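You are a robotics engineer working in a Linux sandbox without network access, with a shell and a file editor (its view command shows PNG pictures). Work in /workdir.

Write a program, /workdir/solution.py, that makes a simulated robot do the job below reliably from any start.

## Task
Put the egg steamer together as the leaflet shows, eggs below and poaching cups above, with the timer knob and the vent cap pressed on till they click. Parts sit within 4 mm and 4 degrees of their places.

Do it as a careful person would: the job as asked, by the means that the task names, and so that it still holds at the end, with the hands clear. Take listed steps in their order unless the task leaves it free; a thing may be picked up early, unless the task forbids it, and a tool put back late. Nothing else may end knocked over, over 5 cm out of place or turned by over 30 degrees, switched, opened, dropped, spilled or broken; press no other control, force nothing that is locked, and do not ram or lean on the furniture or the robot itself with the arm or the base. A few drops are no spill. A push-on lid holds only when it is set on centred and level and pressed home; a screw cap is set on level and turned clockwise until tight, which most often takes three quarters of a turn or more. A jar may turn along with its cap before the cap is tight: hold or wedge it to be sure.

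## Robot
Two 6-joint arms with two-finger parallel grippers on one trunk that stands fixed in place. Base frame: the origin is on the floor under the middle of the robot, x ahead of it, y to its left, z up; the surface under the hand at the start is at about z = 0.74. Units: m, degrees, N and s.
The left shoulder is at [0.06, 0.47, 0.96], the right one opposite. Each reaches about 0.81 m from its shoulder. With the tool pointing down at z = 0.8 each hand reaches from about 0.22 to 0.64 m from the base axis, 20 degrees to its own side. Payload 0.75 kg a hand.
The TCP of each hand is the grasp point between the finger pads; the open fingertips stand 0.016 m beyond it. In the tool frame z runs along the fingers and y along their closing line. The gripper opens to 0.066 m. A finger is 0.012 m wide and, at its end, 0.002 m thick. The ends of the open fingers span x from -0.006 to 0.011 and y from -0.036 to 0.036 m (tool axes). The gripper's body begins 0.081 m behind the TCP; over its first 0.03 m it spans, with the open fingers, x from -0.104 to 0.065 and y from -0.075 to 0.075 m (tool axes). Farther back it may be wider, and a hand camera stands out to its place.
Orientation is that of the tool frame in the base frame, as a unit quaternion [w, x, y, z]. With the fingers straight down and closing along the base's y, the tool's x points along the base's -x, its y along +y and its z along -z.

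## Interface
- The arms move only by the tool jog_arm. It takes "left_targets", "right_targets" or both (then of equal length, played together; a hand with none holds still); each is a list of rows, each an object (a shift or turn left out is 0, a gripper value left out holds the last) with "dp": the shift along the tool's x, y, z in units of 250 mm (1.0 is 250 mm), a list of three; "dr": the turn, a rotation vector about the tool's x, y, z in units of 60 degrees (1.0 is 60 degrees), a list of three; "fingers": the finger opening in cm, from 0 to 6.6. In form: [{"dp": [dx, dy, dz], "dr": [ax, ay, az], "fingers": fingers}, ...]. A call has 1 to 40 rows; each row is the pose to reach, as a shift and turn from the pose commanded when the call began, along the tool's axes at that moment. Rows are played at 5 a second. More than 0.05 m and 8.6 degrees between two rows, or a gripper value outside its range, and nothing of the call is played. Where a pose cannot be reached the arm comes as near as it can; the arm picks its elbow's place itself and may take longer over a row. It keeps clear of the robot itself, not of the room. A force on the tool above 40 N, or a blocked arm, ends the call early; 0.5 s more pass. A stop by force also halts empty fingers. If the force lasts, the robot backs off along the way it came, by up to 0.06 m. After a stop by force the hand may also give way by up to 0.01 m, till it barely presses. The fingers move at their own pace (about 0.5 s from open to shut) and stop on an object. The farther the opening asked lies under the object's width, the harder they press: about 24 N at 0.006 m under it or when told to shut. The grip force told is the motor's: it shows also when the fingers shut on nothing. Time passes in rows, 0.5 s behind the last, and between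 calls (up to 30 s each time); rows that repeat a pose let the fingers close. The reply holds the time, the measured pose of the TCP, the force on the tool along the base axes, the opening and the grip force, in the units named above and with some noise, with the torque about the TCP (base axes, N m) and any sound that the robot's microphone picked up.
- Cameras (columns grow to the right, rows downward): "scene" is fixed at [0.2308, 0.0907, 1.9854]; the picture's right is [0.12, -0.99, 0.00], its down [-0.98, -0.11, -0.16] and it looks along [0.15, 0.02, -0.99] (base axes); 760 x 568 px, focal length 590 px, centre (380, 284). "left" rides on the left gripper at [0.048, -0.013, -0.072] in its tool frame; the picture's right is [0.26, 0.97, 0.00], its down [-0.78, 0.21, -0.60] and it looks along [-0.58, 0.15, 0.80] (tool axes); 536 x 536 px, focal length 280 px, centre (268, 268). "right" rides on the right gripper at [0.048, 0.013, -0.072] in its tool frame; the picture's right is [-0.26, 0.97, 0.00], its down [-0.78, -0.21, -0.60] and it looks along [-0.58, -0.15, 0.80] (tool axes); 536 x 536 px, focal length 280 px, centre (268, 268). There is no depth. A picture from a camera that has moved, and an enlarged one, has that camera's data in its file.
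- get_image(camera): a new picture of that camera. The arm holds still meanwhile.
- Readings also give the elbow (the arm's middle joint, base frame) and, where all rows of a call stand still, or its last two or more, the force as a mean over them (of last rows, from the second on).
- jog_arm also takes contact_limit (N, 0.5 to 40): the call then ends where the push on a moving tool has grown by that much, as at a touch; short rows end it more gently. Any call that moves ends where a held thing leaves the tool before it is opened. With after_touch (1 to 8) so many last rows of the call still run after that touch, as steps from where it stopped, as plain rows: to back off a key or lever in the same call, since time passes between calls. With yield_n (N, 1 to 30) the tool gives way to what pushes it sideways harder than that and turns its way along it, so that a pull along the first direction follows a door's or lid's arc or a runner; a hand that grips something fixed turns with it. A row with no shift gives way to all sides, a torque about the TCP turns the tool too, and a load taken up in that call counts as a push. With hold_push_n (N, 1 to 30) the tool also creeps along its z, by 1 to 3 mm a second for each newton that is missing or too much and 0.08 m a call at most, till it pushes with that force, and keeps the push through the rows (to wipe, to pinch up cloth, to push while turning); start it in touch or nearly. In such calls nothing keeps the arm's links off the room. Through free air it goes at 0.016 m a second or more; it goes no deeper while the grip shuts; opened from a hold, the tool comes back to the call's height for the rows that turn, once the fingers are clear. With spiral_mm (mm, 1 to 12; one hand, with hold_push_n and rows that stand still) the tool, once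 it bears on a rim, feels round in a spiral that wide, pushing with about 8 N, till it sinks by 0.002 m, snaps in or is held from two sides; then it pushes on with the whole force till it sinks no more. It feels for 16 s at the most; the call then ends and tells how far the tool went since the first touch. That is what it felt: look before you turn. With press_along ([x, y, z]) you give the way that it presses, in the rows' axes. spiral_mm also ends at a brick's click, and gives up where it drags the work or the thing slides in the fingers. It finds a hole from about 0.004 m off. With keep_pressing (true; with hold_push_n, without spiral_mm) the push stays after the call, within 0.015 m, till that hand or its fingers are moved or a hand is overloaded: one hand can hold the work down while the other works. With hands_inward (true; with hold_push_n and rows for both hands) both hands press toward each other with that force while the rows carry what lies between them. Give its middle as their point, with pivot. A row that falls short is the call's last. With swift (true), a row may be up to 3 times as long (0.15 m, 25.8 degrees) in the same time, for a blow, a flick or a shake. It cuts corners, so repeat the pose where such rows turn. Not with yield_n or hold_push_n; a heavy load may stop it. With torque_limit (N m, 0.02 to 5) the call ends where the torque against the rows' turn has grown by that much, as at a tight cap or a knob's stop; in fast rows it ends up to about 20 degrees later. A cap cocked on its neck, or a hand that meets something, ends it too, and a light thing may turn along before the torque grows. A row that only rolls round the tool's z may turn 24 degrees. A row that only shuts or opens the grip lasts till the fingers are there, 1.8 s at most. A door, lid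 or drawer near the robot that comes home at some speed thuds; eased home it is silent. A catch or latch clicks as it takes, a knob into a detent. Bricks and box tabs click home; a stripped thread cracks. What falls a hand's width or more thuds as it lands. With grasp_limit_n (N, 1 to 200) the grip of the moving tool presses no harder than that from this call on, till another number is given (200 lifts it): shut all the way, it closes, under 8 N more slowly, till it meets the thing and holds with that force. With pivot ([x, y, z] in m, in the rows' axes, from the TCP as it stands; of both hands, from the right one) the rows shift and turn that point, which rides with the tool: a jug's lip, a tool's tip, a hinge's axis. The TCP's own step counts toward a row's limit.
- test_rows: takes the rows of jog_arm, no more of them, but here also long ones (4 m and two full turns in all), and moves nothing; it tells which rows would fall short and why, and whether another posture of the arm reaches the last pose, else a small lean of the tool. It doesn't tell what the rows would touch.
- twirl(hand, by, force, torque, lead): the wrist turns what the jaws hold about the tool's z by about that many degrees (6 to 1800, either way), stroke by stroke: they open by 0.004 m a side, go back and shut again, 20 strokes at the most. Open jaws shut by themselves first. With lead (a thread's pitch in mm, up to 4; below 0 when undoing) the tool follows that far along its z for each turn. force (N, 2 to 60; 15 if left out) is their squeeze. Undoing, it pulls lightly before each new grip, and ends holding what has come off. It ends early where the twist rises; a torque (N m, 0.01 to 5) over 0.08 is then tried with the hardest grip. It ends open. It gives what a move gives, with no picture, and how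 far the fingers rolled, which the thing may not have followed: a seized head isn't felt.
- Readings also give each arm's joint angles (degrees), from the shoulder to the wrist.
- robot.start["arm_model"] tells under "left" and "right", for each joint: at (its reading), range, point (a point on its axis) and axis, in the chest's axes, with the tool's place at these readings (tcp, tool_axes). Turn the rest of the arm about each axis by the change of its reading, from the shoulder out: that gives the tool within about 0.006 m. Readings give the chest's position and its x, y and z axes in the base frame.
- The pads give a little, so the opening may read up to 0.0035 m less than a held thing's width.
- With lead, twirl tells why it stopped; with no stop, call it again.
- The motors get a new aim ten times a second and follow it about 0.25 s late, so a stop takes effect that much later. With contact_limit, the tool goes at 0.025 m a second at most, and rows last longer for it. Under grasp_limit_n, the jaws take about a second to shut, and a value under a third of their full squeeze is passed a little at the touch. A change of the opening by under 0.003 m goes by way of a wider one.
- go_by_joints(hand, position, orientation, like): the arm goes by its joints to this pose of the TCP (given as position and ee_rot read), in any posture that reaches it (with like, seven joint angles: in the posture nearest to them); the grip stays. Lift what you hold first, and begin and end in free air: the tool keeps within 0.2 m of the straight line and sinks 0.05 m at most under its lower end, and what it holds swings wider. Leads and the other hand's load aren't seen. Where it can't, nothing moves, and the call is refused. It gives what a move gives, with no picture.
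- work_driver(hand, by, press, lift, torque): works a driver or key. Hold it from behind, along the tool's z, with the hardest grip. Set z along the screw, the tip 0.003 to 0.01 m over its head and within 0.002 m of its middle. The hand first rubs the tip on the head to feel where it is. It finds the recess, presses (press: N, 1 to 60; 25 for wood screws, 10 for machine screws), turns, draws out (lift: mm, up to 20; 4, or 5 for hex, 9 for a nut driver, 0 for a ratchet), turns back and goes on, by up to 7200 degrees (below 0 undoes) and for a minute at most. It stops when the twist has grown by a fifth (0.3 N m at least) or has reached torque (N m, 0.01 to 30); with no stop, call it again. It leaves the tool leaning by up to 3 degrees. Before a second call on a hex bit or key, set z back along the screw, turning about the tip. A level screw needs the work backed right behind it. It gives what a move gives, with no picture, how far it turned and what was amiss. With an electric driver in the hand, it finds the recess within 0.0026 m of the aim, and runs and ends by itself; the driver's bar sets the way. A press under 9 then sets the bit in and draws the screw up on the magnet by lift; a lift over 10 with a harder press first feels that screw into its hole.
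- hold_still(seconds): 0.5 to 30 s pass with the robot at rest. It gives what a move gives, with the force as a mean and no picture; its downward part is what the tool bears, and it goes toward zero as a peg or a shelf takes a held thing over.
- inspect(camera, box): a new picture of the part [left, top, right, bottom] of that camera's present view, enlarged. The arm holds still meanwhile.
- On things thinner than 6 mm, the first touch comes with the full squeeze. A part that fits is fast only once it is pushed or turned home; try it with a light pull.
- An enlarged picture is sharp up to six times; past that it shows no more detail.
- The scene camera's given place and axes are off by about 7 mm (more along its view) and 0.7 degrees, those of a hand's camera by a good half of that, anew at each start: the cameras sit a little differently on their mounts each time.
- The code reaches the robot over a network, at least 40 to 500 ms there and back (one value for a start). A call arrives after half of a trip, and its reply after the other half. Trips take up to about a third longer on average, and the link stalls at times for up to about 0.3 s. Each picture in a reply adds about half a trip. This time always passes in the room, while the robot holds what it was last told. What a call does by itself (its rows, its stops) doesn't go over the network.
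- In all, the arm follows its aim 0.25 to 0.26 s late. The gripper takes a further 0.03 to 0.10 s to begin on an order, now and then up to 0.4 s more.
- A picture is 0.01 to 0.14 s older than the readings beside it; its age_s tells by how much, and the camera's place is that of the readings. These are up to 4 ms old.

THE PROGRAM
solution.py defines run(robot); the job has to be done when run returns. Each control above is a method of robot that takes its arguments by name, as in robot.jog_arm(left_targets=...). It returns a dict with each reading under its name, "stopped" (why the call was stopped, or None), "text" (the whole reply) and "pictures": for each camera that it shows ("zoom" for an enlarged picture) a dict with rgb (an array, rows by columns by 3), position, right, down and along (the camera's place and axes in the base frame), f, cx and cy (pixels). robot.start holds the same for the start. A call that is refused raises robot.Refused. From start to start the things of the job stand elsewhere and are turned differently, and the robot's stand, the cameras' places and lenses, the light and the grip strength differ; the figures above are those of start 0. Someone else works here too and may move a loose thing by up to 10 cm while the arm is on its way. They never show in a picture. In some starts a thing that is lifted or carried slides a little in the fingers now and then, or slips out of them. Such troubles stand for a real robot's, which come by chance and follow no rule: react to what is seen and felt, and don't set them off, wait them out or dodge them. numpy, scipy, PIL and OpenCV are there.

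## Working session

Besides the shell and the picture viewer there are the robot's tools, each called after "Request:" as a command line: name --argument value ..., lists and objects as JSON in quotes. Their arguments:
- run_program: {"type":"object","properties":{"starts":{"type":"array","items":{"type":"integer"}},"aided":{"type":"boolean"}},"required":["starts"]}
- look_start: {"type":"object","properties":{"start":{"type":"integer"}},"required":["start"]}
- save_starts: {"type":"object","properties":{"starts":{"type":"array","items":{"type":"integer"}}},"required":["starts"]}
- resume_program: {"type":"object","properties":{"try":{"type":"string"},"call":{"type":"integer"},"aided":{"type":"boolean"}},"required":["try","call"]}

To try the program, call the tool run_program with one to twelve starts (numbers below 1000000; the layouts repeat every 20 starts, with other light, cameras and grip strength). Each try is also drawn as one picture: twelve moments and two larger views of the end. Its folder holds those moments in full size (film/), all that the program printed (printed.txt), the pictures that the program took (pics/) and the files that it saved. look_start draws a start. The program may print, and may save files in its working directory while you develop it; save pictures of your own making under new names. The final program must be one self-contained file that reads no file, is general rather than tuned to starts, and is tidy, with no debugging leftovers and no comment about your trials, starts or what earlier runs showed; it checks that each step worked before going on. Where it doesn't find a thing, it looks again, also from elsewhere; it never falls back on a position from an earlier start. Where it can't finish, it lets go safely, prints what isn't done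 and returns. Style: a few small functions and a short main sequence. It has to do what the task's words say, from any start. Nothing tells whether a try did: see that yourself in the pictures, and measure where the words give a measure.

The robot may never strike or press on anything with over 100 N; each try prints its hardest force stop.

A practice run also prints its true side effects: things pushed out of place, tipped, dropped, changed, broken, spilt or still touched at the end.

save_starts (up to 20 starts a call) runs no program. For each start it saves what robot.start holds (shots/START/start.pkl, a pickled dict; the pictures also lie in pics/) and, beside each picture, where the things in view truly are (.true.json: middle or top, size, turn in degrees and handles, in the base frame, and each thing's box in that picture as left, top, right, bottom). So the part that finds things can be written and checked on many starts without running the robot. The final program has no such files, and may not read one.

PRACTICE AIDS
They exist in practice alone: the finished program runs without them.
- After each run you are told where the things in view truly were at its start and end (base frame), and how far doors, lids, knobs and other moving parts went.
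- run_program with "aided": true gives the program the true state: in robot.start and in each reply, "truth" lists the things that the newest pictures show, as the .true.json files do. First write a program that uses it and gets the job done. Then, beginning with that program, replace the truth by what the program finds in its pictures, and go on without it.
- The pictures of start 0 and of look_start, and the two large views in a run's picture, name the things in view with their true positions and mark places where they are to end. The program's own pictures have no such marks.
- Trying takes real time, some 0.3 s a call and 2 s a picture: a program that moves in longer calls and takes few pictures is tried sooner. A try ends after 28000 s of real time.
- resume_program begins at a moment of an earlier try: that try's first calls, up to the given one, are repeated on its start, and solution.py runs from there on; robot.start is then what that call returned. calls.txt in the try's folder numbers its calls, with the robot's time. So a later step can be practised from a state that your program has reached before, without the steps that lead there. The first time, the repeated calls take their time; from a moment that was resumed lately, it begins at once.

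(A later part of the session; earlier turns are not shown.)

```bash
cd /workdir; cat dev/a_math.py dev/b_shape.py dev/c_parts.py
```

```text
"""Assembles the egg steamer in the leaflet's order. Lengths are in mm, angles in degrees."""
import collections
import contextlib
import functools
import itertools
import re

import cv2
import numpy as np
from scipy.linalg import block_diag
from scipy.spatial import ConvexHull
from scipy.spatial.transform import Rotation

# ---------------------------------------------------------------- poses

UP = np.array([0.0, 0.0, 1.0])
norm = np.linalg.norm


def unit(v):
    return v / np.maximum(norm(v, axis=-1, keepdims=True), 1e-9)


def turn(vector):
    """Pose that turns about a rotation vector."""
    pose = np.eye(4)
    pose[:3, :3] = cv2.Rodrigues(np.radians(np.asarray(vector, float)))[0]
    return pose


def shift(*vector):
    pose = np.eye(4)
    pose[:3, 3] = np.ravel(vector)
    return pose


def rot_y(angle):
    return turn([0, angle, 0])


def rot_z(angle):
    return turn([0, 0, angle])


def inv(pose):
    back = np.eye(4)
    back[:3, :3] = pose[:3, :3].T
    back[:3, 3] = -pose[:3, 3] @ pose[:3, :3]
    return back


def apply(pose, points):
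    return np.asarray(points) @ pose[:3, :3].T + pose[:3, 3]


def from_twist(twist):
    """Pose from a shift (first three) and a rotation vector (last three)."""
    return shift(twist[:3]) @ turn(twist[3:])


def to_twist(pose):
    return np.r_[pose[:3, 3], Rotation.from_matrix(pose[:3, :3]).as_rotvec(degrees=True)]


def between(a, b, share):
    step = to_twist(inv(a) @ b)
    return a @ from_twist(step * share)


def angle_between(a, b):
    return np.degrees(np.arctan2(norm(np.cross(a, b)), np.dot(a, b)))


def swing(a, b):
    """Shortest turn that takes direction a to direction b."""
    return turn(unit(np.cross(a, b) + [1e-8, 0, 0]) * angle_between(a, b))


def heading(v):
    return np.degrees(np.arctan2(v[1], v[0]))


def polar(radius, angle, z=0.0):
    a = np.radians(angle)
    return np.stack(np.broadcast_arrays(radius * np.cos(a), radius * np.sin(a), z), -1)


def tilt(pose):
    return angle_between(pose[:3, 2], UP)


def circle(radius, count, z=0.0):
    return polar(radius, np.arange(count) * 360 / count, z)


def subdivided(corners, pitch):
    """A polyline with points put in so that no coordinate steps by more than pitch."""
    corners = np.array(corners, float)
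    pieces = [np.linspace(a, b, int(np.max(np.abs(b - a) / pitch)) + 2)[1:] for a, b in zip(corners, corners[1:])]
    return np.vstack([corners[:1], *pieces])


def eased(count):
    return (1 - np.cos(np.pi * np.arange(1, count + 1) / count)) / 2


# ---------------------------------------------------------------- shapes

class Lathe:
    """Solid of revolution from a closed (radius, height) outline, kept as a distance table."""
    CELL = 0.2
    PAD = 25.0

    def __init__(self, outline, at=(0, 0)):
        outline = np.array(outline, float)
        self.at = np.array(at, float)
        self.low = np.array([0.0, outline[:, 1].min() - self.PAD])
        self.high = outline.max(0) + self.PAD
        columns, rows = ((self.high - self.low) / self.CELL).astype(int) + 2
        solid = np.zeros((rows, columns), np.uint8)
        cv2.fillPoly(solid, [np.int32((outline - self.low) / self.CELL * 16)], 1, shift=4)
        self.table = self.CELL * (cv2.distanceTransform(1 - solid, cv2.DIST_L2, 0)
                                  - cv2.distanceTransform(solid, cv2.DIST_L2, 0) + solid)
        pitch = max(7, outline[:, 0].max() / 5)
        corners = cv2.approxPolyDP(np.float32(outline), 0.3, True)[:, 0]
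        self.skin = np.vstack([circle(r, int(2 * np.pi * r / pitch) + 1, z) + [*at, 0]
                               for r, z in subdivided([*corners, corners[0]], 1.5 * pitch)[1:]])

    def __call__(self, p):
        r, z = np.hypot(p[..., 0] - self.at[0], p[..., 1] - self.at[1]), p[..., 2]
        near_r, near_z = np.minimum(r, self.high[0]), np.clip(z, self.low[1], self.high[1])
        row = ((near_z - self.low[1]) / self.CELL + 0.5).astype(int)
        column = (near_r / self.CELL + 0.5).astype(int)
        return self.table[row, column] + np.hypot(r - near_r, z - near_z)


class Block:
    """Convex solid through rectangular sections (z, x0, x1, y0, y1)."""

    def __init__(self, sections, pitch=50):
        corners = [(x, y, z) for z, x0, x1, y0, y1 in sections for x in (x0, x1) for y in (y0, y1)]
        self.planes = np.unique(ConvexHull(corners).equations.round(4), axis=0)
        self.skin = np.vstack([subdivided([(x0, y0, z), (x1, y0, z), (x1, y1, z), (x0, y1, z), (x0, y0, z)], pitch)[1:]
                               for z, x0, x1, y0, y1 in subdivided(sections, pitch)])

    def __call__(self, p):
        return (p @ self.planes[:, :3].T + self.planes[:, 3]).max(-1)


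def box(xs, ys, zs, pitch=50):
    return Block([(z, *xs, *ys) for z in zs], pitch)


def rod(radius, bottom, top, at=(0, 0)):
    return Lathe([(0, bottom), (radius, bottom), (radius, top), (0, top)], at)


# An edge maps the eye's place to rows of: point, tangent, outward direction, colour cue.
# The cue weighs the step in log RGB from the outer to the inner side; it has to come out positive.

ANY = (0, 0, 0)
LIGHTER = (6, 6, 6)
REDDER = (5, -5, 0)
BLUER = (-8, 0, 8)
GREYER = (-16, 0, 16)


def edge_rows(points, tangents, outward, cue):
    return np.hstack(np.broadcast_arrays(points, tangents, outward, np.array(cue, float)))


def rim(radius, z, cue, out=(1, 0), at=(0, 0)):
    """A level circle; out is its outward direction as (radial, vertical)."""
    angles = np.linspace(0, 360, int(14 * np.sqrt(round(radius))), endpoint=False)
    rows = edge_rows(polar(radius, angles, z) + [at[0], at[1], 0], polar(1, angles + 90),
                     polar(out[0], angles, out[1]), cue)
    return lambda eye: rows


def hole(radius, z, cue, at=(0, 0)):
    return rim(radius, z, cue, (-1, 0), at)


def line(a, b, cue=ANY, out=UP):
    a, b = np.array(a, float), np.array(b, float)
    count = int(3 * np.sqrt(round(norm(b - a)))) + 1
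    rows = edge_rows(a + (np.arange(count)[:, None] + 0.5) / count * (b - a), unit(b - a), out, cue)
    return lambda eye: rows


def flanks(radius, bottom, top, cue, at=(0, 0)):
    """The two contour lines of an upright cylinder."""
    centre = np.array([at[0], at[1], 0.0])

    def edge(eye):
        eye = eye - centre
        if norm(eye[:2]) < 1.02 * radius:
            return np.empty((0, 12))
        angles = heading(eye) + np.degrees(np.arccos(radius / norm(eye[:2]))) * np.array([1, -1])
        return np.vstack([line(centre + polar(radius, a, bottom), centre + polar(radius, a, top),
                               cue, polar(1, a))(eye) for a in angles])
    return edge


def contour(profile, cue, count=120):
    """The outline of a convex solid of revolution."""
    profile = np.array(profile, float)
    cloud = polar(profile[:, :1], np.arange(0, 360, 4), profile[:, 1:]).reshape(-1, 3)
    middle = cloud.mean(0)

    def edge(eye):
        rays = (cloud - eye) @ swing(UP, middle - eye)[:3, :3]
        flat = np.float32(1000 * rays[:, :2] / np.maximum(rays[:, 2:], 1))
        order = cv2.convexHull(flat, returnPoints=False).ravel()
        order = np.r_[order, order[0]]
        run = np.r_[0, np.cumsum(norm(np.diff(flat[order], axis=0), axis=1))]

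        def along(offset):
            stations = (np.arange(count) + offset) % count / count * run[-1]
            return np.stack([np.interp(stations, run, c) for c in cloud[order].T], -1)
        points = along(0)
        return edge_rows(points, unit(unit(along(0.7) - eye) - unit(along(-0.7) - eye)),
                         unit(points - middle), cue)
    return edge


class Shape:
    """Solids less cuts, with the bold edges that find it in a picture and the details that pin it down."""

    def __init__(self, solids, edges=(), details=(), cuts=(), clear=False):
        self.solids, self.edges, self.details, self.cuts, self.clear = solids, edges, details, cuts, clear
        self.skin = np.vstack([solid.skin for solid in solids])
        self.centre = (self.skin.min(0) + self.skin.max(0)) / 2
        self.radius = norm(self.skin - self.centre, axis=1).max()

    def distance(self, points):
        gap = self.solids[0](points)
        for solid in self.solids[1:]:
            gap = np.minimum(gap, solid(points))
        for cut in self.cuts:
            gap = np.maximum(gap, -cut(points))
        return gap

    def outline(self, eye, rough):
        return np.vstack([edge(eye) for edge in (self.edges if rough else [*self.edges, *self.details])])

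    def hides(self, points, eye, margin=-0.3):
        """Which of the points this solid hides from the eye."""
        rays, towards = unit(eye - points), self.centre - points
        nearest = (rays * towards).sum(1)
        half = np.sqrt(np.maximum((self.radius + 3) ** 2 - (towards ** 2).sum(1) + nearest ** 2, 0))
        run, end = np.maximum(nearest - half, 0.8), np.minimum(nearest + half, norm(eye - points, axis=1) - 15)
        hidden = np.zeros(len(points), bool)
        active = np.flatnonzero((run < end) & (not self.clear))
        for step in range(50):
            if not len(active):
                break
            gap = self.distance(points[active] + rays[active] * run[active, None])
            gap -= np.minimum(margin, 0.2 * run[active] - 0.3 - max(margin, 0))
            hidden[active] = gap < 0
            run[active] += np.maximum(gap, 0.6 + 0.02 * step)
            active = active[(gap >= 0) & (run[active] < end[active])]
        return hidden


# ---------------------------------------------------------------- the kit and the hand

TABLE = 740.0
BOARD = 10.0
WELL, SPINDLE = (128, 34), (128, -30)
RACK_HOLES = polar(50, 18 + 72 * np.arange(5))[:, :2]
TIER_POCKETS = polar(50, 90 * np.arange(4))[:, :2]
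HOLDER_HOLES = [(0, 66 * k) for k in range(-2, 3)]
EGG_SINK = 9
ARC = np.linspace(0, np.pi, 41)
EGG_PROFILE = np.c_[21.2 * np.sin(ARC) * (1 + 0.088 * np.cos(ARC)), 28.5 * (1 - np.cos(ARC))]


def frame_lines(xs, ys, z, cue):
    return ([line((x, ys[0], z), (x, ys[1], z), cue, (s, 0, 0)) for x, s in zip(xs, (-1, 1))]
            + [line((xs[0], y, z), (xs[1], y, z), cue, (0, s, 0)) for y, s in zip(ys, (-1, 1))])


def base_shape():
    bowl = Lathe([(0, 3), (91, 3), (91, 65), (86.3, 65), (86.3, 58), (77.7, 58), (77.7, 40.5), (0, 40.5)])
    edges = [rim(91, 65, LIGHTER), hole(86.3, 65, LIGHTER), hole(77.7, 58, ANY), rim(77.7, 40.5, ANY),
             rim(91, 3, ANY), flanks(91, 3, 65, ANY)]
    details = frame_lines((68, 162), (-62, 62), 34, LIGHTER)[1:] + frame_lines((68, 162), (-62, 62), 3, ANY)[1:]
    return Shape([bowl, box((80, 162), (-62, 62), (3, 34)), rod(2.7, 30, 44.2, SPINDLE)], edges,
                 details + [hole(19.15, 34, LIGHTER, WELL)], [rod(19.15, 22, 40, WELL)])


def handle_edges(foot, head, top):
    return [flanks(5.8, foot, head, ANY), contour([(8.8, head), (8.8, top - 1.2), (7.6, top)], ANY, 60)]


def rack_shape():
    body = Lathe([(0, 12), (76, 12), (76, 16), (5.8, 16), (5.8, 48.8), (8.8, 48.8), (8.8, 61.7), (0, 61.7)])
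    details = handle_edges(16, 48.8, 61.7) + [hole(16.8, z, ANY, at) for at in RACK_HOLES for z in (12.2, 16)]
    return Shape([body, *[rod(3, 0, 13, at[:2]) for at in polar(67, 54 + 72 * np.arange(5))]],
                 [contour([(76, 12.2), (76, 16)], ANY, 160)], details, [rod(16.8, -5, 25, at) for at in RACK_HOLES])


def tier_shape():
    body = Lathe([(0, 0), (80.7, 0), (80.7, 7), (91, 7), (91, 18), (86.2, 18), (86.2, 11), (78.5, 11),
                  (78.5, 17), (5.8, 17), (5.8, 42), (8.8, 42), (8.8, 56), (0, 56)])
    edges = [rim(91, 18, LIGHTER), hole(86.2, 18, LIGHTER), rim(78.5, 17, LIGHTER), rim(91, 7, ANY)]
    details = handle_edges(17, 42, 56) + [hole(21.3, 17, LIGHTER, at) for at in TIER_POCKETS]
    return Shape([body], edges, details, [rod(21.3, 7, 25, at) for at in TIER_POCKETS])


def ring_shape():
    edges = [rim(r, z, GREYER, (0, out)) for r in (82, 85) for z, out in ((0, -1), (60, 1))]
    return Shape([Lathe([(82, 0), (85, 0), (85, 60), (82, 60)])], edges + [flanks(85, 0, 60, GREYER)], clear=True)


def lid_shape():
    def dome(radius, top):
        return [(radius, 0), *np.c_[radius * np.cos(ARC[:19]), 30.3 + (top - 30.3) * np.sin(ARC[:19])]]
    body = Lathe(dome(85, 68) + [(15.7, 67), (15.7, 85), (6.2, 85), (6.2, 93), (0, 93), (0, 64)] + dome(82, 64)[::-1])
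    edges = [contour(dome(85, 68), GREYER, 200), rim(81.6, 0, GREYER, (0, -1)),
             contour([(15.7, 66.8), (15.7, 85)], ANY), contour([(6.2, 85), (6.2, 92), (5.2, 93)], ANY, 40)]
    return Shape([body], edges, clear=True)


def vessel_shape(foot, lip, height, cue):
    body = Lathe([(0, 0), (foot, 0), (lip, height), (lip - 1.5, height), (foot - 1.5, 2), (0, 2)])
    profile = [(foot - 1.4, 0), (foot + 0.1, 1.6), (lip, height - 0.7), (lip - 0.5, height)]
    return Shape([body], [contour(profile, cue, 130), hole(lip - 1.5, height - 0.2, LIGHTER)])


def button_shape(radius, height, cue):
    profile = [(radius, 0), (radius, height - 1.2), (radius - 1.2, height)]
    return Shape([Lathe([(0, 0), *profile, (0, height)])], [contour(profile, cue)], [rim(radius - 0.4, height - 0.4, ANY)])


def tray_shape():
    edges = frame_lines((-31, 31), (-165, 165), 22, ANY) + frame_lines((-100, 31), (-272.5, 165.5), BOARD, ANY)
    return Shape([box((-31, 31), (-165, 165), (-22, 22)), box((-100, 31), (-272.5, 165.5), (-22, BOARD))],
                 edges + [hole(16.8, 22, LIGHTER, at) for at in HOLDER_HOLES],
                 cuts=[rod(16.8, BOARD, 30, at) for at in HOLDER_HOLES])


def leaflet_shape():
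    sides = [line((0, y, 4.5), (110, y, 195), GREYER, (0, y, 0)) for y in (-210, 210)]
    return Shape([Block([(0, -3, 150, -210, 210), (262, 148, 152, -210, 210)], 200)],
                 [line((0, -210, 4.5), (0, 210, 4.5), GREYER, (-1, 0, 0)), *sides], clear=True)


SHAPES = {
    "base": base_shape(), "rack": rack_shape(), "tier": tier_shape(), "ring": ring_shape(), "lid": lid_shape(),
    "beaker": vessel_shape(17.8, 20, 60, BLUER), "cup": vessel_shape(19.4, 23.9, 30, REDDER),
    "knob": button_shape(17.9, 20.2, ANY), "cap": button_shape(14, 16, REDDER),
    "egg": Shape([Lathe(EGG_PROFILE)], [contour(EGG_PROFILE, ANY)]), "tray": tray_shape(),
    "board": Shape([box((-194, 194), (-99, 99), (-22, BOARD))], frame_lines((-194, 194), (-99, 99), BOARD, LIGHTER)),
    "leaflet": leaflet_shape(),
    "trunk": Shape([box((-100, 190), (-600, 600), (600, 840), 600)], clear=True),
    "clutter": Shape([box((200, 720), (-620, 620), (TABLE, TABLE + 105), 600)], clear=True),
}
MIDDLE = {"base": 50, "rack": 20, "tier": 17, "ring": 30, "lid": 45, "beaker": 30, "cup": 15, "knob": 10,
          "cap": 8, "egg": 28, "tray": 15, "board": 10, "leaflet": 5, "trunk": 0, "clutter": 0}
SYMMETRY = {"base": 360, "rack": 72, "tier": 90, "tray": 360, "board": 180, "leaflet": 360}  # all others are round

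FINGER_TIP = 15.5
FINGER_SLANT = 0.085
FINGER_SECTIONS = ((FINGER_TIP, -2.3, 8.2, 2), (-40, -22.5, 20, 24), (-54, -28, 28, 26.5), (-73, -21, 21, 26.5))
HAND_BOXES = (((-26, 26), (-78, 78), (-105, -71)), ((26, 67), (-26, 26), (-93, -68)),
              ((-114, -60), (-24, 24), (-140, -88)), ((-60, 22), (-20, 20), (-140, -100)),
              ((-44, 44), (-37, 37), (-245, -138)))
LINK_SHAPE = Shape([box((-32, 32), (-38, 38), (-30, 330), 40)])


@functools.cache
def fingers_shape(opening):
    return Shape([Block([(z, x0, x1, side * (opening / 2 + FINGER_SLANT * (FINGER_TIP - z)), side * (opening / 2 + back))
                         for z, x0, x1, back in FINGER_SECTIONS], 7) for side in (-1, 1)])


@functools.cache
def hand_shape(opening):
    return Shape(fingers_shape(opening).solids + [box(*spans, 15) for spans in HAND_BOXES])
```

```bash
cd /workdir; cat dev/e_arm.py dev/f_room.py
```

```text
# ---------------------------------------------------------------- the arms

UPPER_ARM, FOREARM, HAND = np.array([60.0, 0, 300]), 300.0, 199.7
JOINT_AXES = (2, 1, 1, 2, 1, 2)
LINK_WEIGHTS = ((1, 7.7, (20, 0, 240)), (2, 3.1, (0, 0, 105)), (3, 4.0, (0, 0, -49)), (4, 1.1, (0, 0, 47)),
                (5, 6.9, (-10, 0, -105)))
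GIVE = np.array([0.3, 0.17, 0.107, 0.5, 0.5, 0.5])  # degrees per N m
FRICTION = np.array([0.26, 0.17, 0.5, 0.18, 0.15, 0.33])  # degrees of command that do not move a joint
LOAD_FRICTION = np.array([0, 0.073, 0, 0, 0, 0])
OPEN = 66.0
# Sigmas of an arm's errors: joint zeros, pose of its foot, pose of its camera, bending under weight.
ERROR_SPREAD = np.array([2, 1, 1, 3, 3, 3, 12, 12, 3, 0.2, 0.2, 0.01, 4, 4, 4, 0.5, 0.5, 0.5, 0.03, 0.05, 0.3, 0.3])


class Setback(Exception):
    """A step did not go as planned."""


class Arm:
    """One arm: its kinematics, its calibration, and moves that make up for sag and friction."""

    def __init__(self, robot, side):
        self.robot, self.side = robot, side
        model = robot.start["arm_model"][side]
        self.foot = shift(1000 * (np.array(robot.start["chest position"]) + model["point"][1]))
        self.outward = np.sign(self.foot[1, 3])
        self.signs = np.array([-self.outward, 1, 1, -self.outward, 1, -self.outward])
        self.errors = np.zeros(len(ERROR_SPREAD))
        self.command = None
        self.load = self.grasp = self.other = None
        self.clicked = False
        self.read(robot.start)
        self.mount = inv(self.links(self.joints)[-1]) @ View(robot.start["pictures"][side]).told

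    def links(self, q):
        steps = (self.foot @ rot_z(q[0]), rot_y(q[1]), shift(UPPER_ARM) @ rot_y(q[2]),
                 shift(0, 0, FOREARM) @ rot_z(q[3]), rot_y(q[4]), rot_z(q[5]) @ shift(0, 0, HAND))
        return list(itertools.accumulate(steps, np.matmul))

    def rates(self, q, point=(0, 0, 0)):
        """Shift and turn of a point of the hand for one degree of each joint."""
        links = np.array(self.links(q))
        axes = links[np.arange(6), :3, JOINT_AXES]
        return np.c_[np.radians(np.cross(axes, apply(links[-1], point) - links[:, :3, 3])), axes].T

    def weight_torques(self, q):
        links = np.array(self.links(q))
        axes = links[np.arange(6), :3, JOINT_AXES]
        torques = np.zeros(6)
        for link, weight, centre in LINK_WEIGHTS:
            lever = apply(links[link], centre) - links[:, :3, 3]
            torques[:link + 1] += weight * (lever[:, 0] * axes[:, 1] - lever[:, 1] * axes[:, 0])[:link + 1] / 1000
        return torques

    def deviation(self, q, errors):
        return errors[:6] + np.r_[0, errors[18:], 0] * self.weight_torques(q)

    def stand(self, errors):
        return self.foot @ from_twist(errors[6:12])

    def tool(self, q=None, errors=None):
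        """The true pose of the tool at these joint readings."""
        q, errors = self.joints if q is None else q, self.errors if errors is None else errors
        return self.stand(errors) @ inv(self.foot) @ self.links(q + self.deviation(q, errors))[-1]

    def lens(self, errors=None):
        """The camera's pose in the tool frame."""
        return self.mount @ from_twist((self.errors if errors is None else errors)[12:18])

    def postures(self, poses):
        """Joint readings for many tool poses, bending aside; the elbow is NaN out of reach."""
        poses = inv(self.stand(self.errors)) @ poses
        wrist = poses[..., :3, 3] - HAND * poses[..., :3, 2]
        out, upper, crook = np.hypot(wrist[..., 0], wrist[..., 1]), norm(UPPER_ARM), np.arctan2(*UPPER_ARM[::2])
        cosine = (out ** 2 + wrist[..., 2] ** 2 - upper ** 2 - FOREARM ** 2) / (2 * upper * FOREARM)
        bend = np.arccos(np.clip(cosine, -1, 1))
        lean = np.arctan2(out, wrist[..., 2]) - np.arctan2(FOREARM * np.sin(bend), upper + FOREARM * np.cos(bend))
        waist, pitch = np.arctan2(wrist[..., 1], wrist[..., 0]), lean + bend
        ahead, left = polar(1, np.degrees(waist)), polar(1, np.degrees(waist) + 90)
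        sine, cos = np.sin(pitch)[..., None], np.cos(pitch)[..., None]
        hand = np.stack([ahead * cos - UP * sine, left, ahead * sine + UP * cos], -2) @ poses[..., :3, :3]
        return np.degrees(np.stack([
            waist, lean - crook, np.where(cosine > 1, np.nan, bend + crook),
            np.arctan2(hand[..., 1, 2], hand[..., 0, 2]), np.arccos(np.clip(hand[..., 2, 2], -1, 1)),
            np.arctan2(hand[..., 2, 1], -hand[..., 2, 0])], -1)) - self.errors[:6]

    def posture(self, pose):
        q = self.postures(pose)
        if not within_limits(q, 0):
            raise Setback("a pose is out of reach")
        return q + self.errors[:6] - self.deviation(q, self.errors)

    def read(self, reply):
        """Takes a reply's readings; the pose sharpens the rounded joint angles."""
        q = np.delete(reply[self.side + "_joint angles"], 2) * self.signs
        told = shift(1000 * np.array(reply[self.side + "_position"]))
        told[:3, :3] = Rotation.from_quat(np.roll(reply[self.side + "_ee_rot"], -1)).as_matrix()
        own = self.links(q)[-1]
        weights = np.repeat([0.25, 0.75], 3)
        miss = weights * np.r_[(told - own)[:3, 3], to_twist(told @ inv(own))[3:]]
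        rates = weights[:, None] * self.rates(q)
        self.joints = q + np.linalg.solve(rates.T @ rates + np.eye(6), rates.T @ miss)
        self.opening = 1000 * reply[self.side + "_gripper_width"]
        self.reply = reply

    def call(self, control, **arguments):
        try:
            reply = control(**arguments)
        except self.robot.Refused as refusal:
            raise Setback(str(refusal)) from refusal
        self.read(reply)
        self.other.read(reply)
        self.clicked |= bool(re.search("heard:.*(snap|click)", reply["text"]))
        if self.load:
            self.load.pose = self.tool() @ self.grasp
        if reply["stopped"]:
            self.command = None
            raise Setback(reply["stopped"])

    def go_by_joints(self, q):
        """A move through free air that also makes the commanded pose known."""
        pose = self.links(q + self.lead(q, 0))[-1]
        self.call(self.robot.go_by_joints, hand=self.side, position=(pose[:3, 3] / 1000).tolist(),
                  orientation=np.roll(Rotation.from_matrix(pose[:3, :3]).as_quat(), 1).tolist(),
                  like=np.insert(q * self.signs, 2, 0).tolist())
        self.command = pose

    def commanded(self):
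        """The commanded pose; after a stop it can only be guessed."""
        return self.links(self.joints + self.lead(self.joints, 0))[-1] if self.command is None else self.command

    def send(self, poses, opening=None, **options):
        """Plays commanded poses as rows."""
        track = [self.commanded()]
        for pose in poses:
            count = int(span(track[-1], pose, 49, 8.5)) + 1
            track += [between(track[-1], pose, (k + 1) / count) for k in range(count)]
        for first in range(0, len(track) - 1, 40):
            twists = [to_twist(inv(track[first]) @ pose).round(6) for pose in track[first + 1:first + 41]]
            rows = [{"dp": (t[:3] / 250).tolist(), "dr": (t[3:] / 60).tolist()} for t in twists]
            if opening is not None:
                rows[0]["fingers"] = float(np.clip(opening, 0, OPEN)) / 10
            self.call(self.robot.jog_arm, **{self.side + "_targets": rows}, **options)
            self.command = None if self.command is None else track[first + len(rows)]

    def ease(self, poses, opening=None, **options):
        """Plays rows that give way to a hard push; they also land more exactly than plain ones."""
        self.send(poses, opening, yield_n=30, **options)

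    def lead(self, q, way):
        """How far the command has to lie ahead of joints that move this way (-1, 0 or 1 each)."""
        torques = self.weight_torques(q)
        return way * (FRICTION + LOAD_FRICTION * np.abs(torques)) - GIVE * torques

    def commands(self, path):
        """The commanded poses that take the joints through these postures."""
        poses, last, way = [], self.joints, np.zeros(6)
        for q in path:
            moving = np.abs(q - last) > 0.02
            way = np.where(moving, np.sign(q - last), way)
            last = np.where(moving, q, last)
            poses.append(self.links(q + self.lead(q, way))[-1])
        return poses

    def follow(self, path, play, opening=None):
        play(self.commands([*path, path[-1]]), opening)
        if np.abs(self.joints - path[-1]).max() > 4:
            self.command = None
            raise Setback("the arm did not get where it was sent")

    def sweep(self, start, end, pace=38):
        """Postures from one to another, easing in and out."""
        poses = [self.links(q)[-1] for q in np.linspace(start, end, 6)]
        count = int(1.57 * 5 * max(span(a, b, pace, 8.2) for a, b in zip(poses, poses[1:]))) + 1
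        return [start + (end - start) * share for share in eased(count)]

    def straight(self, pose, pace):
        """Postures along a straight line, easing in and out."""
        start = self.tool()
        count = int(1.5 * span(start, pose, pace, 6)) + 1
        return [self.posture(between(start, pose, share)) for share in eased(count)]

    def glide(self, pose, pace):
        self.follow(self.straight(pose, pace), self.ease)

    def run_in(self, pose):
        """A way down to a pose that takes up each joint's slack: its first posture and its commands."""
        goal = self.posture(pose)
        elbow = 1 if goal[2] > self.posture(shift(0, 0, 1) @ pose)[2] else -1
        way = np.array([1, 1, elbow, -1, -1, 1])
        back = self.rates(goal, (0, 0, -HAND))[:3] @ (way * [-0.25, 0.2 * elbow - 0.8, -0.8, 0, 0, 0])
        last = self.links(goal + self.lead(goal, way))[-1]
        return (self.posture(shift(back) @ pose) - way * [0, 0.1, 0.1, 0.7, 0.9, 0.7],
                [shift(back * share) @ last for share in (1, 0.5, 0.15, 0, 0)])

    def land(self, pose, point, tolerance, opening=None):
        """Comes down until a point of the hand is where it would be at this tool pose, ready to sink on."""
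        trim = np.zeros(3)
        for attempt in range(7):
            first, poses = self.run_in(pose)
            self.ease(self.commands(self.straight(self.tool(first), 12)) + poses, opening)
            miss = apply(self.tool(), point) - apply(pose, point)
            if norm(miss * [1, 1, 0.3]) < tolerance * (1 + 0.25 * attempt):
                return
            miss *= 0.7 if attempt else 1
            trim += miss
            self.command = shift(miss) @ self.commanded()
            if norm(trim * [1, 1, 0.5]) > 7:
                break
        raise Setback("the hand does not settle")

    def push(self, offset, pace=4):
        """Shifts the command without turning it."""
        start = self.commanded()
        count = int(norm(offset) / pace) + 1
        self.ease([shift(offset * min((k + 1) / count, 1)) @ start for k in range(count + 1)])

    def sink_to(self, pose):
        self.push(UP * (pose - self.tool())[2, 3])

    def give(self, force, point):
        """How far the command has to shift for a blocked point of the hand to push with this force."""
        rates = self.rates(self.joints, point)[:3]
        return rates @ (GIVE * np.degrees(rates.T @ force) / 1000)

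    def grip(self, opening, **options):
        self.ease([self.commanded()] * 2, opening, **options)

    def bodies(self):
        """The arm's (shape, pose) pairs."""
        links = self.stand(self.errors) @ inv(self.foot) @ self.links(self.joints + self.errors[:6])
        return [(hand_shape(round(self.opening)), self.tool()), (LINK_SHAPE, links[2]),
                (LINK_SHAPE, links[1] @ swing(UP, UPPER_ARM))]


def span(a, b, length, angle):
    """The step between two poses in units of a length or an angle, whichever counts more."""
    step = to_twist(inv(a) @ b)
    return max(norm(step[:3]) / length, norm(step[3:]) / angle)


def within_limits(q, margin=1.0):
    low = np.array([-100, -60, 17, -150, 4, -173]) + margin * np.array([0, 0, 7, 50, 8, 8])
    high = np.array([100, 70.3, 162, 150, 124, 173]) - margin * np.array([0, 1.5, 8, 50, 8, 8])
    camera_clear = (q[..., 4] < 108 - 8 * margin) | (np.abs(q[..., 5]) < 130 - 8 * margin)
    return ((q > low) & (q < high)).all(-1) & camera_clear


# ---------------------------------------------------------------- things, gaps and routes

PARK = np.array([38.0, 10, 98, -56, 109, 0])


class Thing:
    def __init__(self, kind, pose):
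        self.kind, self.shape, self.pose = kind, SHAPES[kind], pose
        self.seated = False
        self.glimpse = None  # its fit in the last picture of the whole table
        self.seatings = 0

    @property
    def middle(self):
        return apply(self.pose, [0, 0, MIDDLE[self.kind]])

    @property
    def skin(self):
        return apply(self.pose, self.shape.skin)


def without(things, *left_out):
    return [thing for thing in things if thing not in left_out]


def gaps(poses, points, things, far=20):
    """For each pose, the gaps from points that ride on it to each thing and, last, to the table."""
    poses = np.asarray(poses)
    cloud = points @ poses[:, :3, :3].swapaxes(1, 2) + poses[:, None, :3, 3]
    found = np.full((len(poses), len(things) + 1), far, float)
    found[:, -1] = np.minimum(cloud[..., 2].min(1) - TABLE, far)
    owners, cloud = np.repeat(np.arange(len(poses)), len(points)), cloud.reshape(-1, 3)
    x, y, z = cloud.T.copy()
    for k, thing in enumerate(things):
        skin = thing.skin
        low, high = skin.min(0) - far, skin.max(0) + far
        near = np.flatnonzero((z < high[2]) & (x > low[0]) & (x < high[0]) & (y > low[1]) & (y < high[1]))
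        if len(near):
            np.minimum.at(found[:, k], owners[near], thing.shape.distance(apply(inv(thing.pose), cloud[near])))
    return found


def raised(arm, q, height):
    """The posture with the tool lifted to at least this height, drawn in where the arm is too short."""
    pose = arm.tool(q)
    if height <= pose[2, 3]:
        return q
    pose = shift(0, 0, height - pose[2, 3]) @ pose
    inward = unit((arm.foot - pose)[:3, 3] * [1, 1, 0])
    choices = arm.postures(np.array([shift(inward * step) @ pose for step in range(0, 150, 3)]))
    return choices[np.argmax(choices[:, 2] > min(q[2], 30))]


def travel(arm, goal, things, opening=None):
    """Takes the hand and its load to a posture, no higher than it takes to clear everything."""
    points = hand_shape(max(round(arm.opening), opening or 0)).skin
    if arm.load:
        points = np.vstack([points, apply(arm.grasp, arm.load.shape.skin)])
    obstacles, routes = without(things, arm.load), []
    for height in TABLE + np.arange(60, 400, 30):
        corners = [arm.joints, raised(arm, arm.joints, height), raised(arm, goal, height), goal]
        if not within_limits(np.array(corners[1:]), -0.1).all():
            continue
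        up, across, down = (gaps([arm.tool(q) for q in subdivided(leg, [2, 2, 3, 6, 6, 10])], points, obstacles).min(1)
                            for leg in zip(corners, corners[1:]))
        routes.append((min(up.min() - min(up[0], 12) + 1.5, across.min() - 18, down.min() - min(down[-1], 12) + 1.5), corners))
        if routes[-1][0] > 0:
            break
    spare, corners = max(routes, key=lambda route: route[0], default=(-99, None))
    if spare < -9:
        raise Setback("there is no free way")
    path = [q for a, b in zip(corners, corners[1:]) if np.abs(a - b).max() > 0.5
            for q in arm.sweep(a, b, 30 if arm.load else 42)]
    arm.follow(path or [goal], arm.send, opening)


def take_posture(arm, posture, things):
    """Takes a posture that is given for the left arm; the right arm mirrors it."""
    posture = posture * np.where([1, 0, 0, 1, 0, 1], arm.outward, 1)
    if np.abs(arm.joints - posture).max() > 3:
        travel(arm, posture, things)
        arm.go_by_joints(posture)
```

```bash
cd /workdir; cat dev/j_plan.py dev/k_act.py
```

```text
# ---------------------------------------------------------------- planning

# How each part is pinched: the opening, and pairs of a height on its axis and the depth past the TCP that meets it.
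PINCHES = {
    "knob": (35, [(13, 9)]), "beaker": (38, [(46, 6), (32, 6)]), "rack": (17, [(55, 8)]), "egg": (41, [(26, 7)]),
    "ring": (3, [(48, 6)]), "tier": (17, [(49, 8)]), "cup": (46, [(23, 8)]), "lid": (31, [(77, 9)]),
    "cap": (28, [(11, 9)]),
}
# Ever weaker pinches for where there is no other way: skewed by an angle against the axis, or with the very tips.
MAKESHIFTS = {"knob": [(15, 13, 0)], "beaker": [(54, 13, 0)], "cup": [(26, 13, 0)], "cap": [(13, 12, 0), (14, 15.5, 0)],
              "egg": [(27, 6, -25), (27, 6, 25), (29, 14, 0), (35, 11, 0), (40, 10, 0)]}
# In the leaflet's order: what bears each part, its places and its height on that, and how deep it goes in.
SEATS = {
    "knob": ("base", [SPINDLE], 34, 11), "beaker": ("base", [WELL], 22, 12), "rack": ("base", [(0, 0)], 40, 12),
    "egg": ("rack", RACK_HOLES, 7.5, 4), "ring": ("base", [(0, 0)], 58, 7), "tier": ("ring", [(0, 0)], 53, 7),
    "cup": ("tier", TIER_POCKETS, 7, 10), "lid": ("tier", [(0, 0)], 11, 7), "cap": ("lid", [(0, 0)], 85, 8),
}
LEG_COST, BLOCKER_COST = 6, 16
Leg = collections.namedtuple("Leg", "arm first last stop")  # first and last are the tool's poses


class Stop:
    """A pose where a part may be taken or left. A seat rides on its support."""

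    def __init__(self, offset, support=None, depth=0, cost=0):
        self.offset, self.support, self.depth, self.cost = offset, support, depth, cost

    @property
    def pose(self):
        return self.support.pose @ self.offset if self.support else self.offset


def seats(kind, things):
    support, places, height, depth = SEATS[kind]
    return [Stop(shift(*at, height), of_kind(things, support)[0], depth) for at in places]


def opening_for(kind, margin=1):
    return PINCHES[kind][0] + round(3 + 4 * margin)


@functools.cache
def spins(kind):
    """The turns that leave a part looking the same."""
    return np.array([rot_z(angle) for angle in range(0, 360, SYMMETRY.get(kind, 9))])


@functools.cache
def holds(kind, makeshift=False):
    """The tool's poses in the part's frame, spins aside."""
    pinches = MAKESHIFTS.get(kind, []) if makeshift else [(*pinch, 0) for pinch in PINCHES[kind][1]]
    poses = np.reshape([rot_z(around) @ shift(0, aside, height) @ turn([skew, 0, 0]) @ rot_y(lean) @ shift(-2.4, 0, -depth)
                        for around in range(0, SYMMETRY.get(kind, 9), 9)
                        for aside in ((-83.5, 83.5) if kind == "ring" else (0,))
                        for height, depth, skew in pinches
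                        for lean in (range(112, 249, 4) if kind in LARGE else range(0, 360, 6 if skew else 3))], (-1, 4, 4))
    return poses[gaps(poses, hand_shape(opening_for(kind)).skin, [Thing(kind, np.eye(4))])[:, 0] > 1]


def backed_off(tools):
    """Where the hand looks from before it goes to these poses: the wrist raised, the fingers dipped."""
    dips = np.zeros_like(tools) + np.eye(4)
    dips[..., :3, :3] = Rotation.from_rotvec(tools[..., 2, :1] * [0, -9, 0], degrees=True).as_matrix()
    return shift(0, 0, 65) @ tools @ shift(0, 0, -HAND) @ dips @ shift(0, 0, HAND)


def strain(arm, tools, margin):
    """How awkward these tool poses are for an arm; infinite where it cannot work."""
    lean = np.degrees(np.arccos(np.clip(-tools[..., 2, 2], -1, 1)))
    slope = np.degrees(np.arcsin(np.clip(np.abs(tools[..., 2, 1]), 0, 1)))
    costs, level = np.full(lean.shape, np.inf), (lean < 72 - 5 * margin) & (slope < 30 - 8 * margin)
    q = arm.postures(tools[level])
    usable = within_limits(q, margin) & within_limits(arm.postures(backed_off(tools[level])), margin / 2)
    cost = ((lean[level] / 40) ** 2 + (slope[level] / 10) ** 2 + (q[:, 3] / 60) ** 2 + (q[:, 5] / 170) ** 2
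            + np.exp((30 - q[:, 2]) / 6) + np.exp((q[:, 1] - 67) / 2) + np.exp((20 - q[:, 4]) / 8))
    costs[level] = np.where(usable, cost, np.inf)
    return costs


def hand_gaps(tools, opening, things):
    """The gaps that the hand leaves to each thing and the table as it comes to these poses."""
    return np.min([gaps(poses, hand_shape(opening).skin, things, 12)
                   for poses in (tools, shift(0, 0, 18) @ tools, backed_off(tools))], axis=0)


def can_give_way(thing):
    return thing.kind in KIT and thing.kind not in LARGE and not thing.seated


def crowding(tools, kind, things, margin):
    """The cost of the hand's nearness to things; small loose parts can be moved aside at a price."""
    room = hand_gaps(tools, opening_for(kind, margin), things)
    in_the_way = (room < 1.5 * margin) & [*map(can_give_way, things), False]
    least = np.where(in_the_way, 12, room).min(1)
    return np.where(least > 1.5 * margin, 30 / (1 + np.abs(least)) ** 2, np.inf) + BLOCKER_COST * in_the_way.sum(1)


def familiarity(tools, tried):
    """A cost for poses like those that have been tried in vain."""
    return sum(3 * np.exp(-(((tools - pose)[..., :3, :] / [0.7, 0.7, 0.7, 25]) ** 2).sum((-1, -2))) for pose in tried)


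def cheapest_chain(table, goal_count):
    """(stop, hold, next stop) steps from stop 0 to one of the next goal_count, and their cost.

    table holds the cost of taking or leaving the part at each stop with each hold.
    """
    to_go = np.full(len(table), np.inf)
    to_go[1:goal_count + 1] = 0
    for _ in range(4):
        holding = (table + to_go[:, None]).min(0)
        to_go = np.minimum(to_go, (table + holding).min(1) + LEG_COST)
    chain, here = [], 0
    while 0 < to_go[here] < np.inf:
        hold = np.argmin(table[here] + holding)
        chain.append((here, hold, np.argmin(table[:, hold] + to_go)))
        here = chain[-1][2]
    return chain, to_go[0]


class Route:
    """The cheapest way of a part to one of the goals, over rests where the hold or the hand changes."""

    def __init__(self, bench, thing, goals, rests, margin):
        self.thing, self.goals, self.margin, self.others = thing, goals, margin, without(bench.things, thing)
        holder = next((arm for arm in bench.arms if arm.load is thing), None)
        special = [inv(holder.grasp)] if holder else holds(thing.kind, True) if margin < 1 else []
        grips, stops = np.array([*special, *holds(thing.kind)]), [Stop(thing.pose), *goals, *rests]
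        spun = spins(thing.kind) @ grips[:, None]
        costs = np.array([[strain(arm, stop.pose @ spun, margin) + stop.cost for arm in bench.arms] for stop in stops])
        checked = {0} if holder else set()
        if holder:
            costs[0] = np.inf
            costs[0, bench.arms.index(holder), 0, 0] = 0
        else:
            costs[:, :, :len(special)] += LEG_COST * np.linspace(1, 2, len(special))[:, None]
        while True:
            chain, self.cost = cheapest_chain(costs.min(-1).reshape(len(stops), -1), len(goals))
            unchecked = {k for here, _, there in chain for k in (here, there)} - checked
            if not unchecked:
                break
            k = min(unchecked)
            usable = np.isfinite(costs[k]).any(0)
            tools = stops[k].pose @ spun[usable]
            costs[k][:, usable] += crowding(tools, thing.kind, self.others, margin) + familiarity(tools, bench.tried)
            checked.add(k)
        self.legs = []
        for here, hold, there in chain:
            arm, grip = divmod(hold, len(grips))
            ends = [stops[k].pose @ spun[grip, costs[k, arm, grip].argmin()] for k in (here, there)]
            self.legs.append(Leg(bench.arms[arm], *ends, stops[there]))

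    def blockers(self):
        """The small parts that have to be moved aside first."""
        small = list(filter(can_give_way, self.others))
        tools = np.array([pose for leg in self.legs for pose in (leg.first, leg.last)])
        room = np.minimum(hand_gaps(tools, opening_for(self.thing.kind, self.margin), small).min(0),
                          gaps([leg.stop.pose for leg in self.legs], self.thing.shape.skin, small).min(0) - 5)
        return [thing for thing, gap in zip(small, room) if gap < 1.5 * self.margin]


def level_spots(feet, things):
    """Points on the table, the boards and the holder where these feet stand level and safe."""
    tray, furniture = of_kind(things, "tray")[0], of_kind(things, "tray", "board")
    grid = apply(tray.pose, [(x, y, 0) for x in range(-66, 270, 11) for y in range(-594, 595, 22)])
    points = grid[:, None] + feet * [1, 1, 0]
    ground = np.where(apply(inv(tray.pose), points)[..., 0] > -102, 0, -TABLE)
    for level, thing in itertools.product((BOARD, 22), furniture):
        outside = thing.shape.distance(apply(inv(thing.pose), points + UP * (level - 4)))
        ground = np.where(outside < -3, level, np.where(outside < 3, level + 1, ground))
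    heights = ground.max(1)
    reach = np.where((ground == heights[:, None] // 2 * 2)[..., None], feet @ circle(1, 12).T, -99).max(1).min(1)
    return (grid + UP * (heights // 2 * 2)[:, None])[(reach > 18) & (np.abs(grid[:, 1]) < 430)]


def rests(thing, things):
    """Stops, well spread, where a part can be left for a while."""
    kind, others, found = thing.kind, without(things, thing), []
    parts = without(others, *of_kind(others, "tray", "board"))
    price = np.array([BLOCKER_COST / 2 if can_give_way(part) and kind in LARGE else 99 for part in parts])
    upright = [rot_z(angle) for angle in range(0, SYMMETRY.get(kind, 1), 24)]
    lying = [] if kind in LARGE else [turn(polar(LYING[kind], angle)) for angle in range(0, 360, 45)]
    for attitude in upright + lying:
        skin, on_side = apply(attitude, thing.shape.skin - UP * MIDDLE[kind]), tilt(attitude) > 1
        bottom = skin[:, 2].min()
        if kind == "egg" and not on_side:
            spots = apply(of_kind(things, "tray")[0].pose, [(*at, 22 - EGG_SINK) for at in HOLDER_HOLES])
        else:
            spots = level_spots(skin[skin[:, 2] < bottom + 1] if kind in LARGE else circle(24, 12), others)
        poses = np.array([shift(spot - UP * bottom) for spot in spots]) @ attitude @ shift(0, 0, -MIDDLE[kind])
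        room = gaps(poses, thing.shape.skin, parts, 45)[:, :-1]
        costs = (room < 7) @ price + 12 / np.where(room < 7, 45, room).min(1) + 3 * on_side
        for _ in range(7 if on_side else 60):
            best = costs.argmin()
            if costs[best] < 30:
                found.append(Stop(poses[best], depth=2, cost=costs[best]))
            costs[norm(spots - spots[best], axis=1) < (130 if on_side else 50)] = 99
    return found


def hardest_seat(bench, kind):
    """The free seat that is left when, of all filled, the one easiest to get at is emptied again and again."""
    fixed = [thing for thing in bench.things if not can_give_way(thing)]
    free = {seat: Thing(kind, seat.pose) for seat in seats(kind, fixed)
            if not any(part.seated and norm((seat.pose - part.pose)[:3, 3]) < 15 for part in of_kind(fixed, kind))}
    for filler in free.values():
        filler.seated = True

    def effort(seat):
        tools = (seat.pose @ spins(kind) @ holds(kind)[:, None]).reshape(-1, 4, 4)
        costs = np.min([strain(arm, tools, 1) for arm in bench.arms], axis=0)
        usable, others = np.isfinite(costs), fixed + without(free.values(), free[seat])
        return np.min(costs[usable] + crowding(tools[usable], kind, others, 1), initial=np.inf)
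    while len(free) > 1:
        del free[min(free, key=effort)]
    return next(iter(free))


def best_route(bench, parts, goals, margins=(1, 0.6, 0.3)):
    """The route for whichever of the parts gets to a goal most easily, with the widest margin that leaves one."""
    for margin in margins:
        route = min((Route(bench, part, goals, [], margin) for part in parts), key=lambda route: route.cost)
        for part in parts:
            if route.cost > 2 * LEG_COST + (6 if len(route.legs) == 1 else BLOCKER_COST):
                route = min(route, Route(bench, part, goals, rests(part, bench.things), margin), key=lambda route: route.cost)
        if route.legs:
            return route
    raise Setback(f"there is no way to move the {parts[0].kind}")


def next_route(bench, parts, goals):
    """The best route or, if that is blocked, the route that takes a blocker aside."""
    route = best_route(bench, parts, goals)
    blockers = route.blockers()
    if not blockers:
        return route
    needed = np.array([route.thing.middle] + [leg.stop.pose[:3, 3] for leg in route.legs])
    aside = [stop for stop in rests(blockers[0], bench.things)
             if norm((needed - stop.pose[:3, 3])[:, :2], axis=1).min() > route.thing.shape.radius + 50]
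    return best_route(bench, blockers[:1], aside)


# ---------------------------------------------------------------- picking, placing and pressing

PUSH_ON = ("knob", "cap")
SQUEEZE = {"egg": 18}  # N; the other parts take the full grip


def roomy_opening(thing, tool, things):
    """The opening that best shares the room between the part inside the fingers and the things outside."""
    def tightness(opening):
        outside = hand_gaps(tool[None], opening, without(things, thing))[0]
        return np.exp(-np.r_[(opening - width) / 2, outside] / 2).sum()
    width = PINCHES[thing.kind][0]
    return min(range(width + 4, width + 20, 3), key=tightness)


def pick(bench, thing, leg):
    arm, planned, opening = leg.arm, thing.pose, roomy_opening(thing, leg.first, bench.things)
    travel(arm, arm.posture(backed_off(leg.first)), bench.things, opening)
    bench.confirm(thing, arm)
    bench.tried.append(leg.first)
    tool = thing.pose @ inv(planned) @ leg.first
    arm.land(shift(0, 0, 8) @ tool, UP * FINGER_TIP, 0.9)
    thing.glimpse, arm.clicked, arm.other.clicked = None, False, False
    overlap = FINGER_TIP - apply(inv(tool), thing.skin)[:, 2].min()
    arm.sink_to(shift(0, 0, min(overlap - 5.5, 0)) @ tool)
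    arm.grip(0, grasp_limit_n=SQUEEZE.get(thing.kind, 200))
    if abs(arm.opening - PINCHES[thing.kind][0]) > 1 + PINCHES[thing.kind][0] / 4:
        arm.grip(opening)
        raise Setback(f"the fingers missed the {thing.kind}")
    arm.load, arm.grasp = thing, inv(arm.tool()) @ thing.pose
    arm.glide(shift(0, 0, 22) @ arm.tool(), 8)


def aim(bench, arm, stop):
    """Measures the part in the fingers; returns the pose at the stop that is nearest to how it is turned now."""
    thing = arm.load
    if stop.support:
        views = bench.steamer_views(stop.support, thing, arm.side)
    else:
        views = bench.views(ball(thing.middle, thing.shape.radius + 25), arm.side)
    if not still_holds(arm) or (not bench.refit(thing, views) and stop.support):
        raise Setback(f"the {thing.kind} has slipped")
    arm.grasp = inv(arm.tool()) @ thing.pose
    step = SYMMETRY.get(thing.kind, 0.01)
    return stop.pose @ rot_z(step * round(heading((inv(stop.pose) @ thing.pose)[:3, 0]) / step))


def line_up(bench, arm, stop):
    """Brings the held part to just above the stop, by eye; returns the tool's pose at which it will be down."""
    goal, tolerance = aim(bench, arm, stop), 0.4 if stop.support else 1.0
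    for attempt in range(4):
        arm.land(shift(0, 0, stop.depth + 4) @ goal @ inv(arm.grasp), arm.grasp[:3, 3], tolerance)
        goal = aim(bench, arm, stop)
        aside, askew = norm((goal - arm.load.pose)[:2, 3]), norm(to_twist(inv(goal) @ arm.load.pose)[3:])
        if max(aside / 1.5, askew / 3) < tolerance * (1 + 0.3 * attempt):
            return goal @ inv(arm.grasp)
    raise Setback(f"the {arm.load.kind} does not line up")


def place(bench, leg):
    arm, stop, thing = leg.arm, leg.stop, leg.arm.load
    bench.tried.append(leg.last)
    travel(arm, arm.posture(shift(0, 0, stop.depth + 16) @ leg.last), bench.things)
    tool = line_up(bench, arm, stop)
    for height in (1.5, -2.5):
        arm.sink_to(shift(0, 0, height) @ tool)
    if stop.support and (arm.tool() - tool)[2, 3] > 0.5 * stop.depth + 1:
        raise Setback(f"the {thing.kind} does not go in")
    arm.load, thing.seated = None, bool(stop.support)
    thing.seatings += thing.seated
    arm.grip(roomy_opening(thing, tool, bench.things))
    arm.glide(backed_off(tool), 14)


def still_holds(arm):
    return arm.opening > 0.4 * PINCHES[arm.load.kind][0]


def withdraw(arm):
    """Lifts the hand out of any touch, makes its commanded pose known again and notes a lost load."""
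    for _ in range(3):
        with contextlib.suppress(Setback):
            arm.send(arm.commands(arm.sweep(arm.joints, raised(arm, arm.joints, arm.tool()[2, 3] + 40), 12)))
            arm.go_by_joints(arm.joints)
            break
    if arm.load and not still_holds(arm):
        arm.load.pose, arm.load = NOWHERE, None


def carry(bench, route):
    """Does a route's first leg; a part that will not go there is set down on the table."""
    thing, arm = route.thing, route.legs[0].arm
    for attempt in range(6):
        try:
            if attempt == 0:
                pick(bench, thing, route.legs[0])
            goals = route.goals if attempt < 3 else rests(thing, bench.things)
            return place(bench, best_route(bench, [thing], goals, [route.margin / 3]).legs[0])
        except Setback as setback:
            print("Setback:", setback)
            withdraw(arm)
            if not arm.load:
                return None
    raise Setback(f"the {thing.kind} cannot be set down")


def pressing_pose(bench, thing):
    """The best arm and tool pose for pressing on a part's top, and the point of the shut fingers that does it."""
    leans = np.arange(-66, 67, 3)
    tips = np.c_[2.95 - 5.25 * np.sign(leans), 0 * leans, 0 * leans + FINGER_TIP]
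    top = shift(0, 0, thing.shape.skin[:, 2].max())
    tools = thing.pose @ top @ spins(thing.kind) @ np.array([[rot_y(180 + a) @ shift(-tip)] for a, tip in zip(leans, tips)])
    costs = np.array([strain(arm, tools, 0.5) for arm in bench.arms]) + (leans[:, None] / 25) ** 2
    usable = np.isfinite(costs).any(0)
    costs[:, usable] += np.exp(4 - hand_gaps(tools[usable], 0, without(bench.things, thing)).min(1) / 2)
    arm, lean, spin = np.unravel_index(costs.argmin(), costs.shape)
    return bench.arms[arm], tools[lean, spin], tips[lean]


def press(bench, thing):
    """Presses a push-on part with the shut fingers, harder and harder, until it clicks."""
    arm, tool, tip = pressing_pose(bench, thing)
    hold = inv(thing.pose) @ tool
    try:
        travel(arm, arm.posture(backed_off(tool)), bench.things, opening_for(thing.kind))
        bench.confirm(thing, arm)
        arm.land(shift(0, 0, 6) @ thing.pose @ hold, tip, 0.7, opening=0)
        arm.sink_to(thing.pose @ hold)
        touching = arm.commanded()
        for _ in range(4):
            if not arm.clicked:
                arm.push(arm.give(-8 * UP, tip))
        arm.push((touching - arm.commanded())[:3, 3], 8)
    except Setback as setback:
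        print("Setback:", setback)
    withdraw(arm)
    bench.park()


def press_home(bench, kind):
    """Tells whether the push-on part has clicked, after pressing it if need be."""
    for attempt in range(4):
        if any(arm.clicked for arm in bench.arms):
            return True
        if attempt < 3:
            press(bench, of_kind(bench.things, kind)[0])
            set_in(bench, kind)
    return False


# ---------------------------------------------------------------- the job

def misfit(thing, seat):
    """How far a part is from a seat, in mm or degrees, whichever is more."""
    error, step = inv(seat.pose) @ thing.pose, SYMMETRY.get(thing.kind, 0.01)
    turned = (heading(error[:3, 0]) + step / 2) % step - step / 2
    return max(norm(thing.middle - apply(seat.pose, UP * MIDDLE[thing.kind])), np.hypot(tilt(error), turned))


def check_seats(bench, kind):
    """Measures the seated parts of a kind; those that are off count as loose again."""
    parts, places = [thing for thing in of_kind(bench.things, kind) if thing.seated], seats(kind, bench.things)
    views = bench.steamer_views(places[0].support, parts[0]) if parts else []
    for thing in parts:
        found = bench.refit(thing, views)
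        seat = min(places, key=lambda seat: misfit(thing, seat))
        thing.seated = found and misfit(thing, seat) < min(2.5 + 0.5 * thing.seatings, 4)
        if thing.seated and kind in LARGE:
            facing = heading((thing if kind in SYMMETRY else bench.base).pose[:3, 0])
            thing.pose = shift(*thing.middle[:2], seat.pose[2, 3]) @ rot_z(facing)
    return all(thing.seated for thing in parts)


def set_in(bench, kind):
    """Works on the parts of one kind until all of them are seen to sit right."""
    fewest = np.inf
    for _ in range(7 + 4 * KIT[kind]):
        bench.review(kind)
        if not check_seats(bench, kind):
            bench.review(kind)
        loose = [thing for thing in of_kind(bench.things, kind) if not thing.seated]
        if not loose:
            return
        if len(loose) < fewest:
            fewest, bench.tried = len(loose), []
        carry(bench, next_route(bench, loose, [hardest_seat(bench, kind)]))
        bench.park()
    raise Setback(f"the {kind} does not come to sit right")


def prepare(bench):
    for arm in bench.arms:
        arm.go_by_joints(arm.joints)
    bench.park()
    bench.find_base()
    bench.take_stock()
    for arm in bench.arms:
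        calibrate(bench.eyes, arm, bench.base, bench.things)


def let_go(bench):
    """Lowers what a hand still holds until it bears on something, opens the fingers and parks."""
    for arm in bench.arms:
        if arm.load:
            drop, arm.load = TABLE - arm.load.skin[:, 2].min() - 10, None
            with contextlib.suppress(Setback):
                arm.send([shift(0, 0, drop) @ arm.commanded()], contact_limit=10)
            with contextlib.suppress(Setback):
                arm.grip(arm.opening + 12)
        withdraw(arm)
    with contextlib.suppress(Setback):
        bench.park()


def run(robot):
    bench, to_do = Bench(robot), list(SEATS)
    try:
        prepare(bench)
        for kind in SEATS:
            set_in(bench, kind)
            if kind not in PUSH_ON or press_home(bench, kind):
                to_do.remove(kind)
    except Setback as setback:
        print("Stopping:", setback)
        let_go(bench)
    print(f"Not done: {', '.join(to_do)}." if to_do else "The steamer is assembled.")
```

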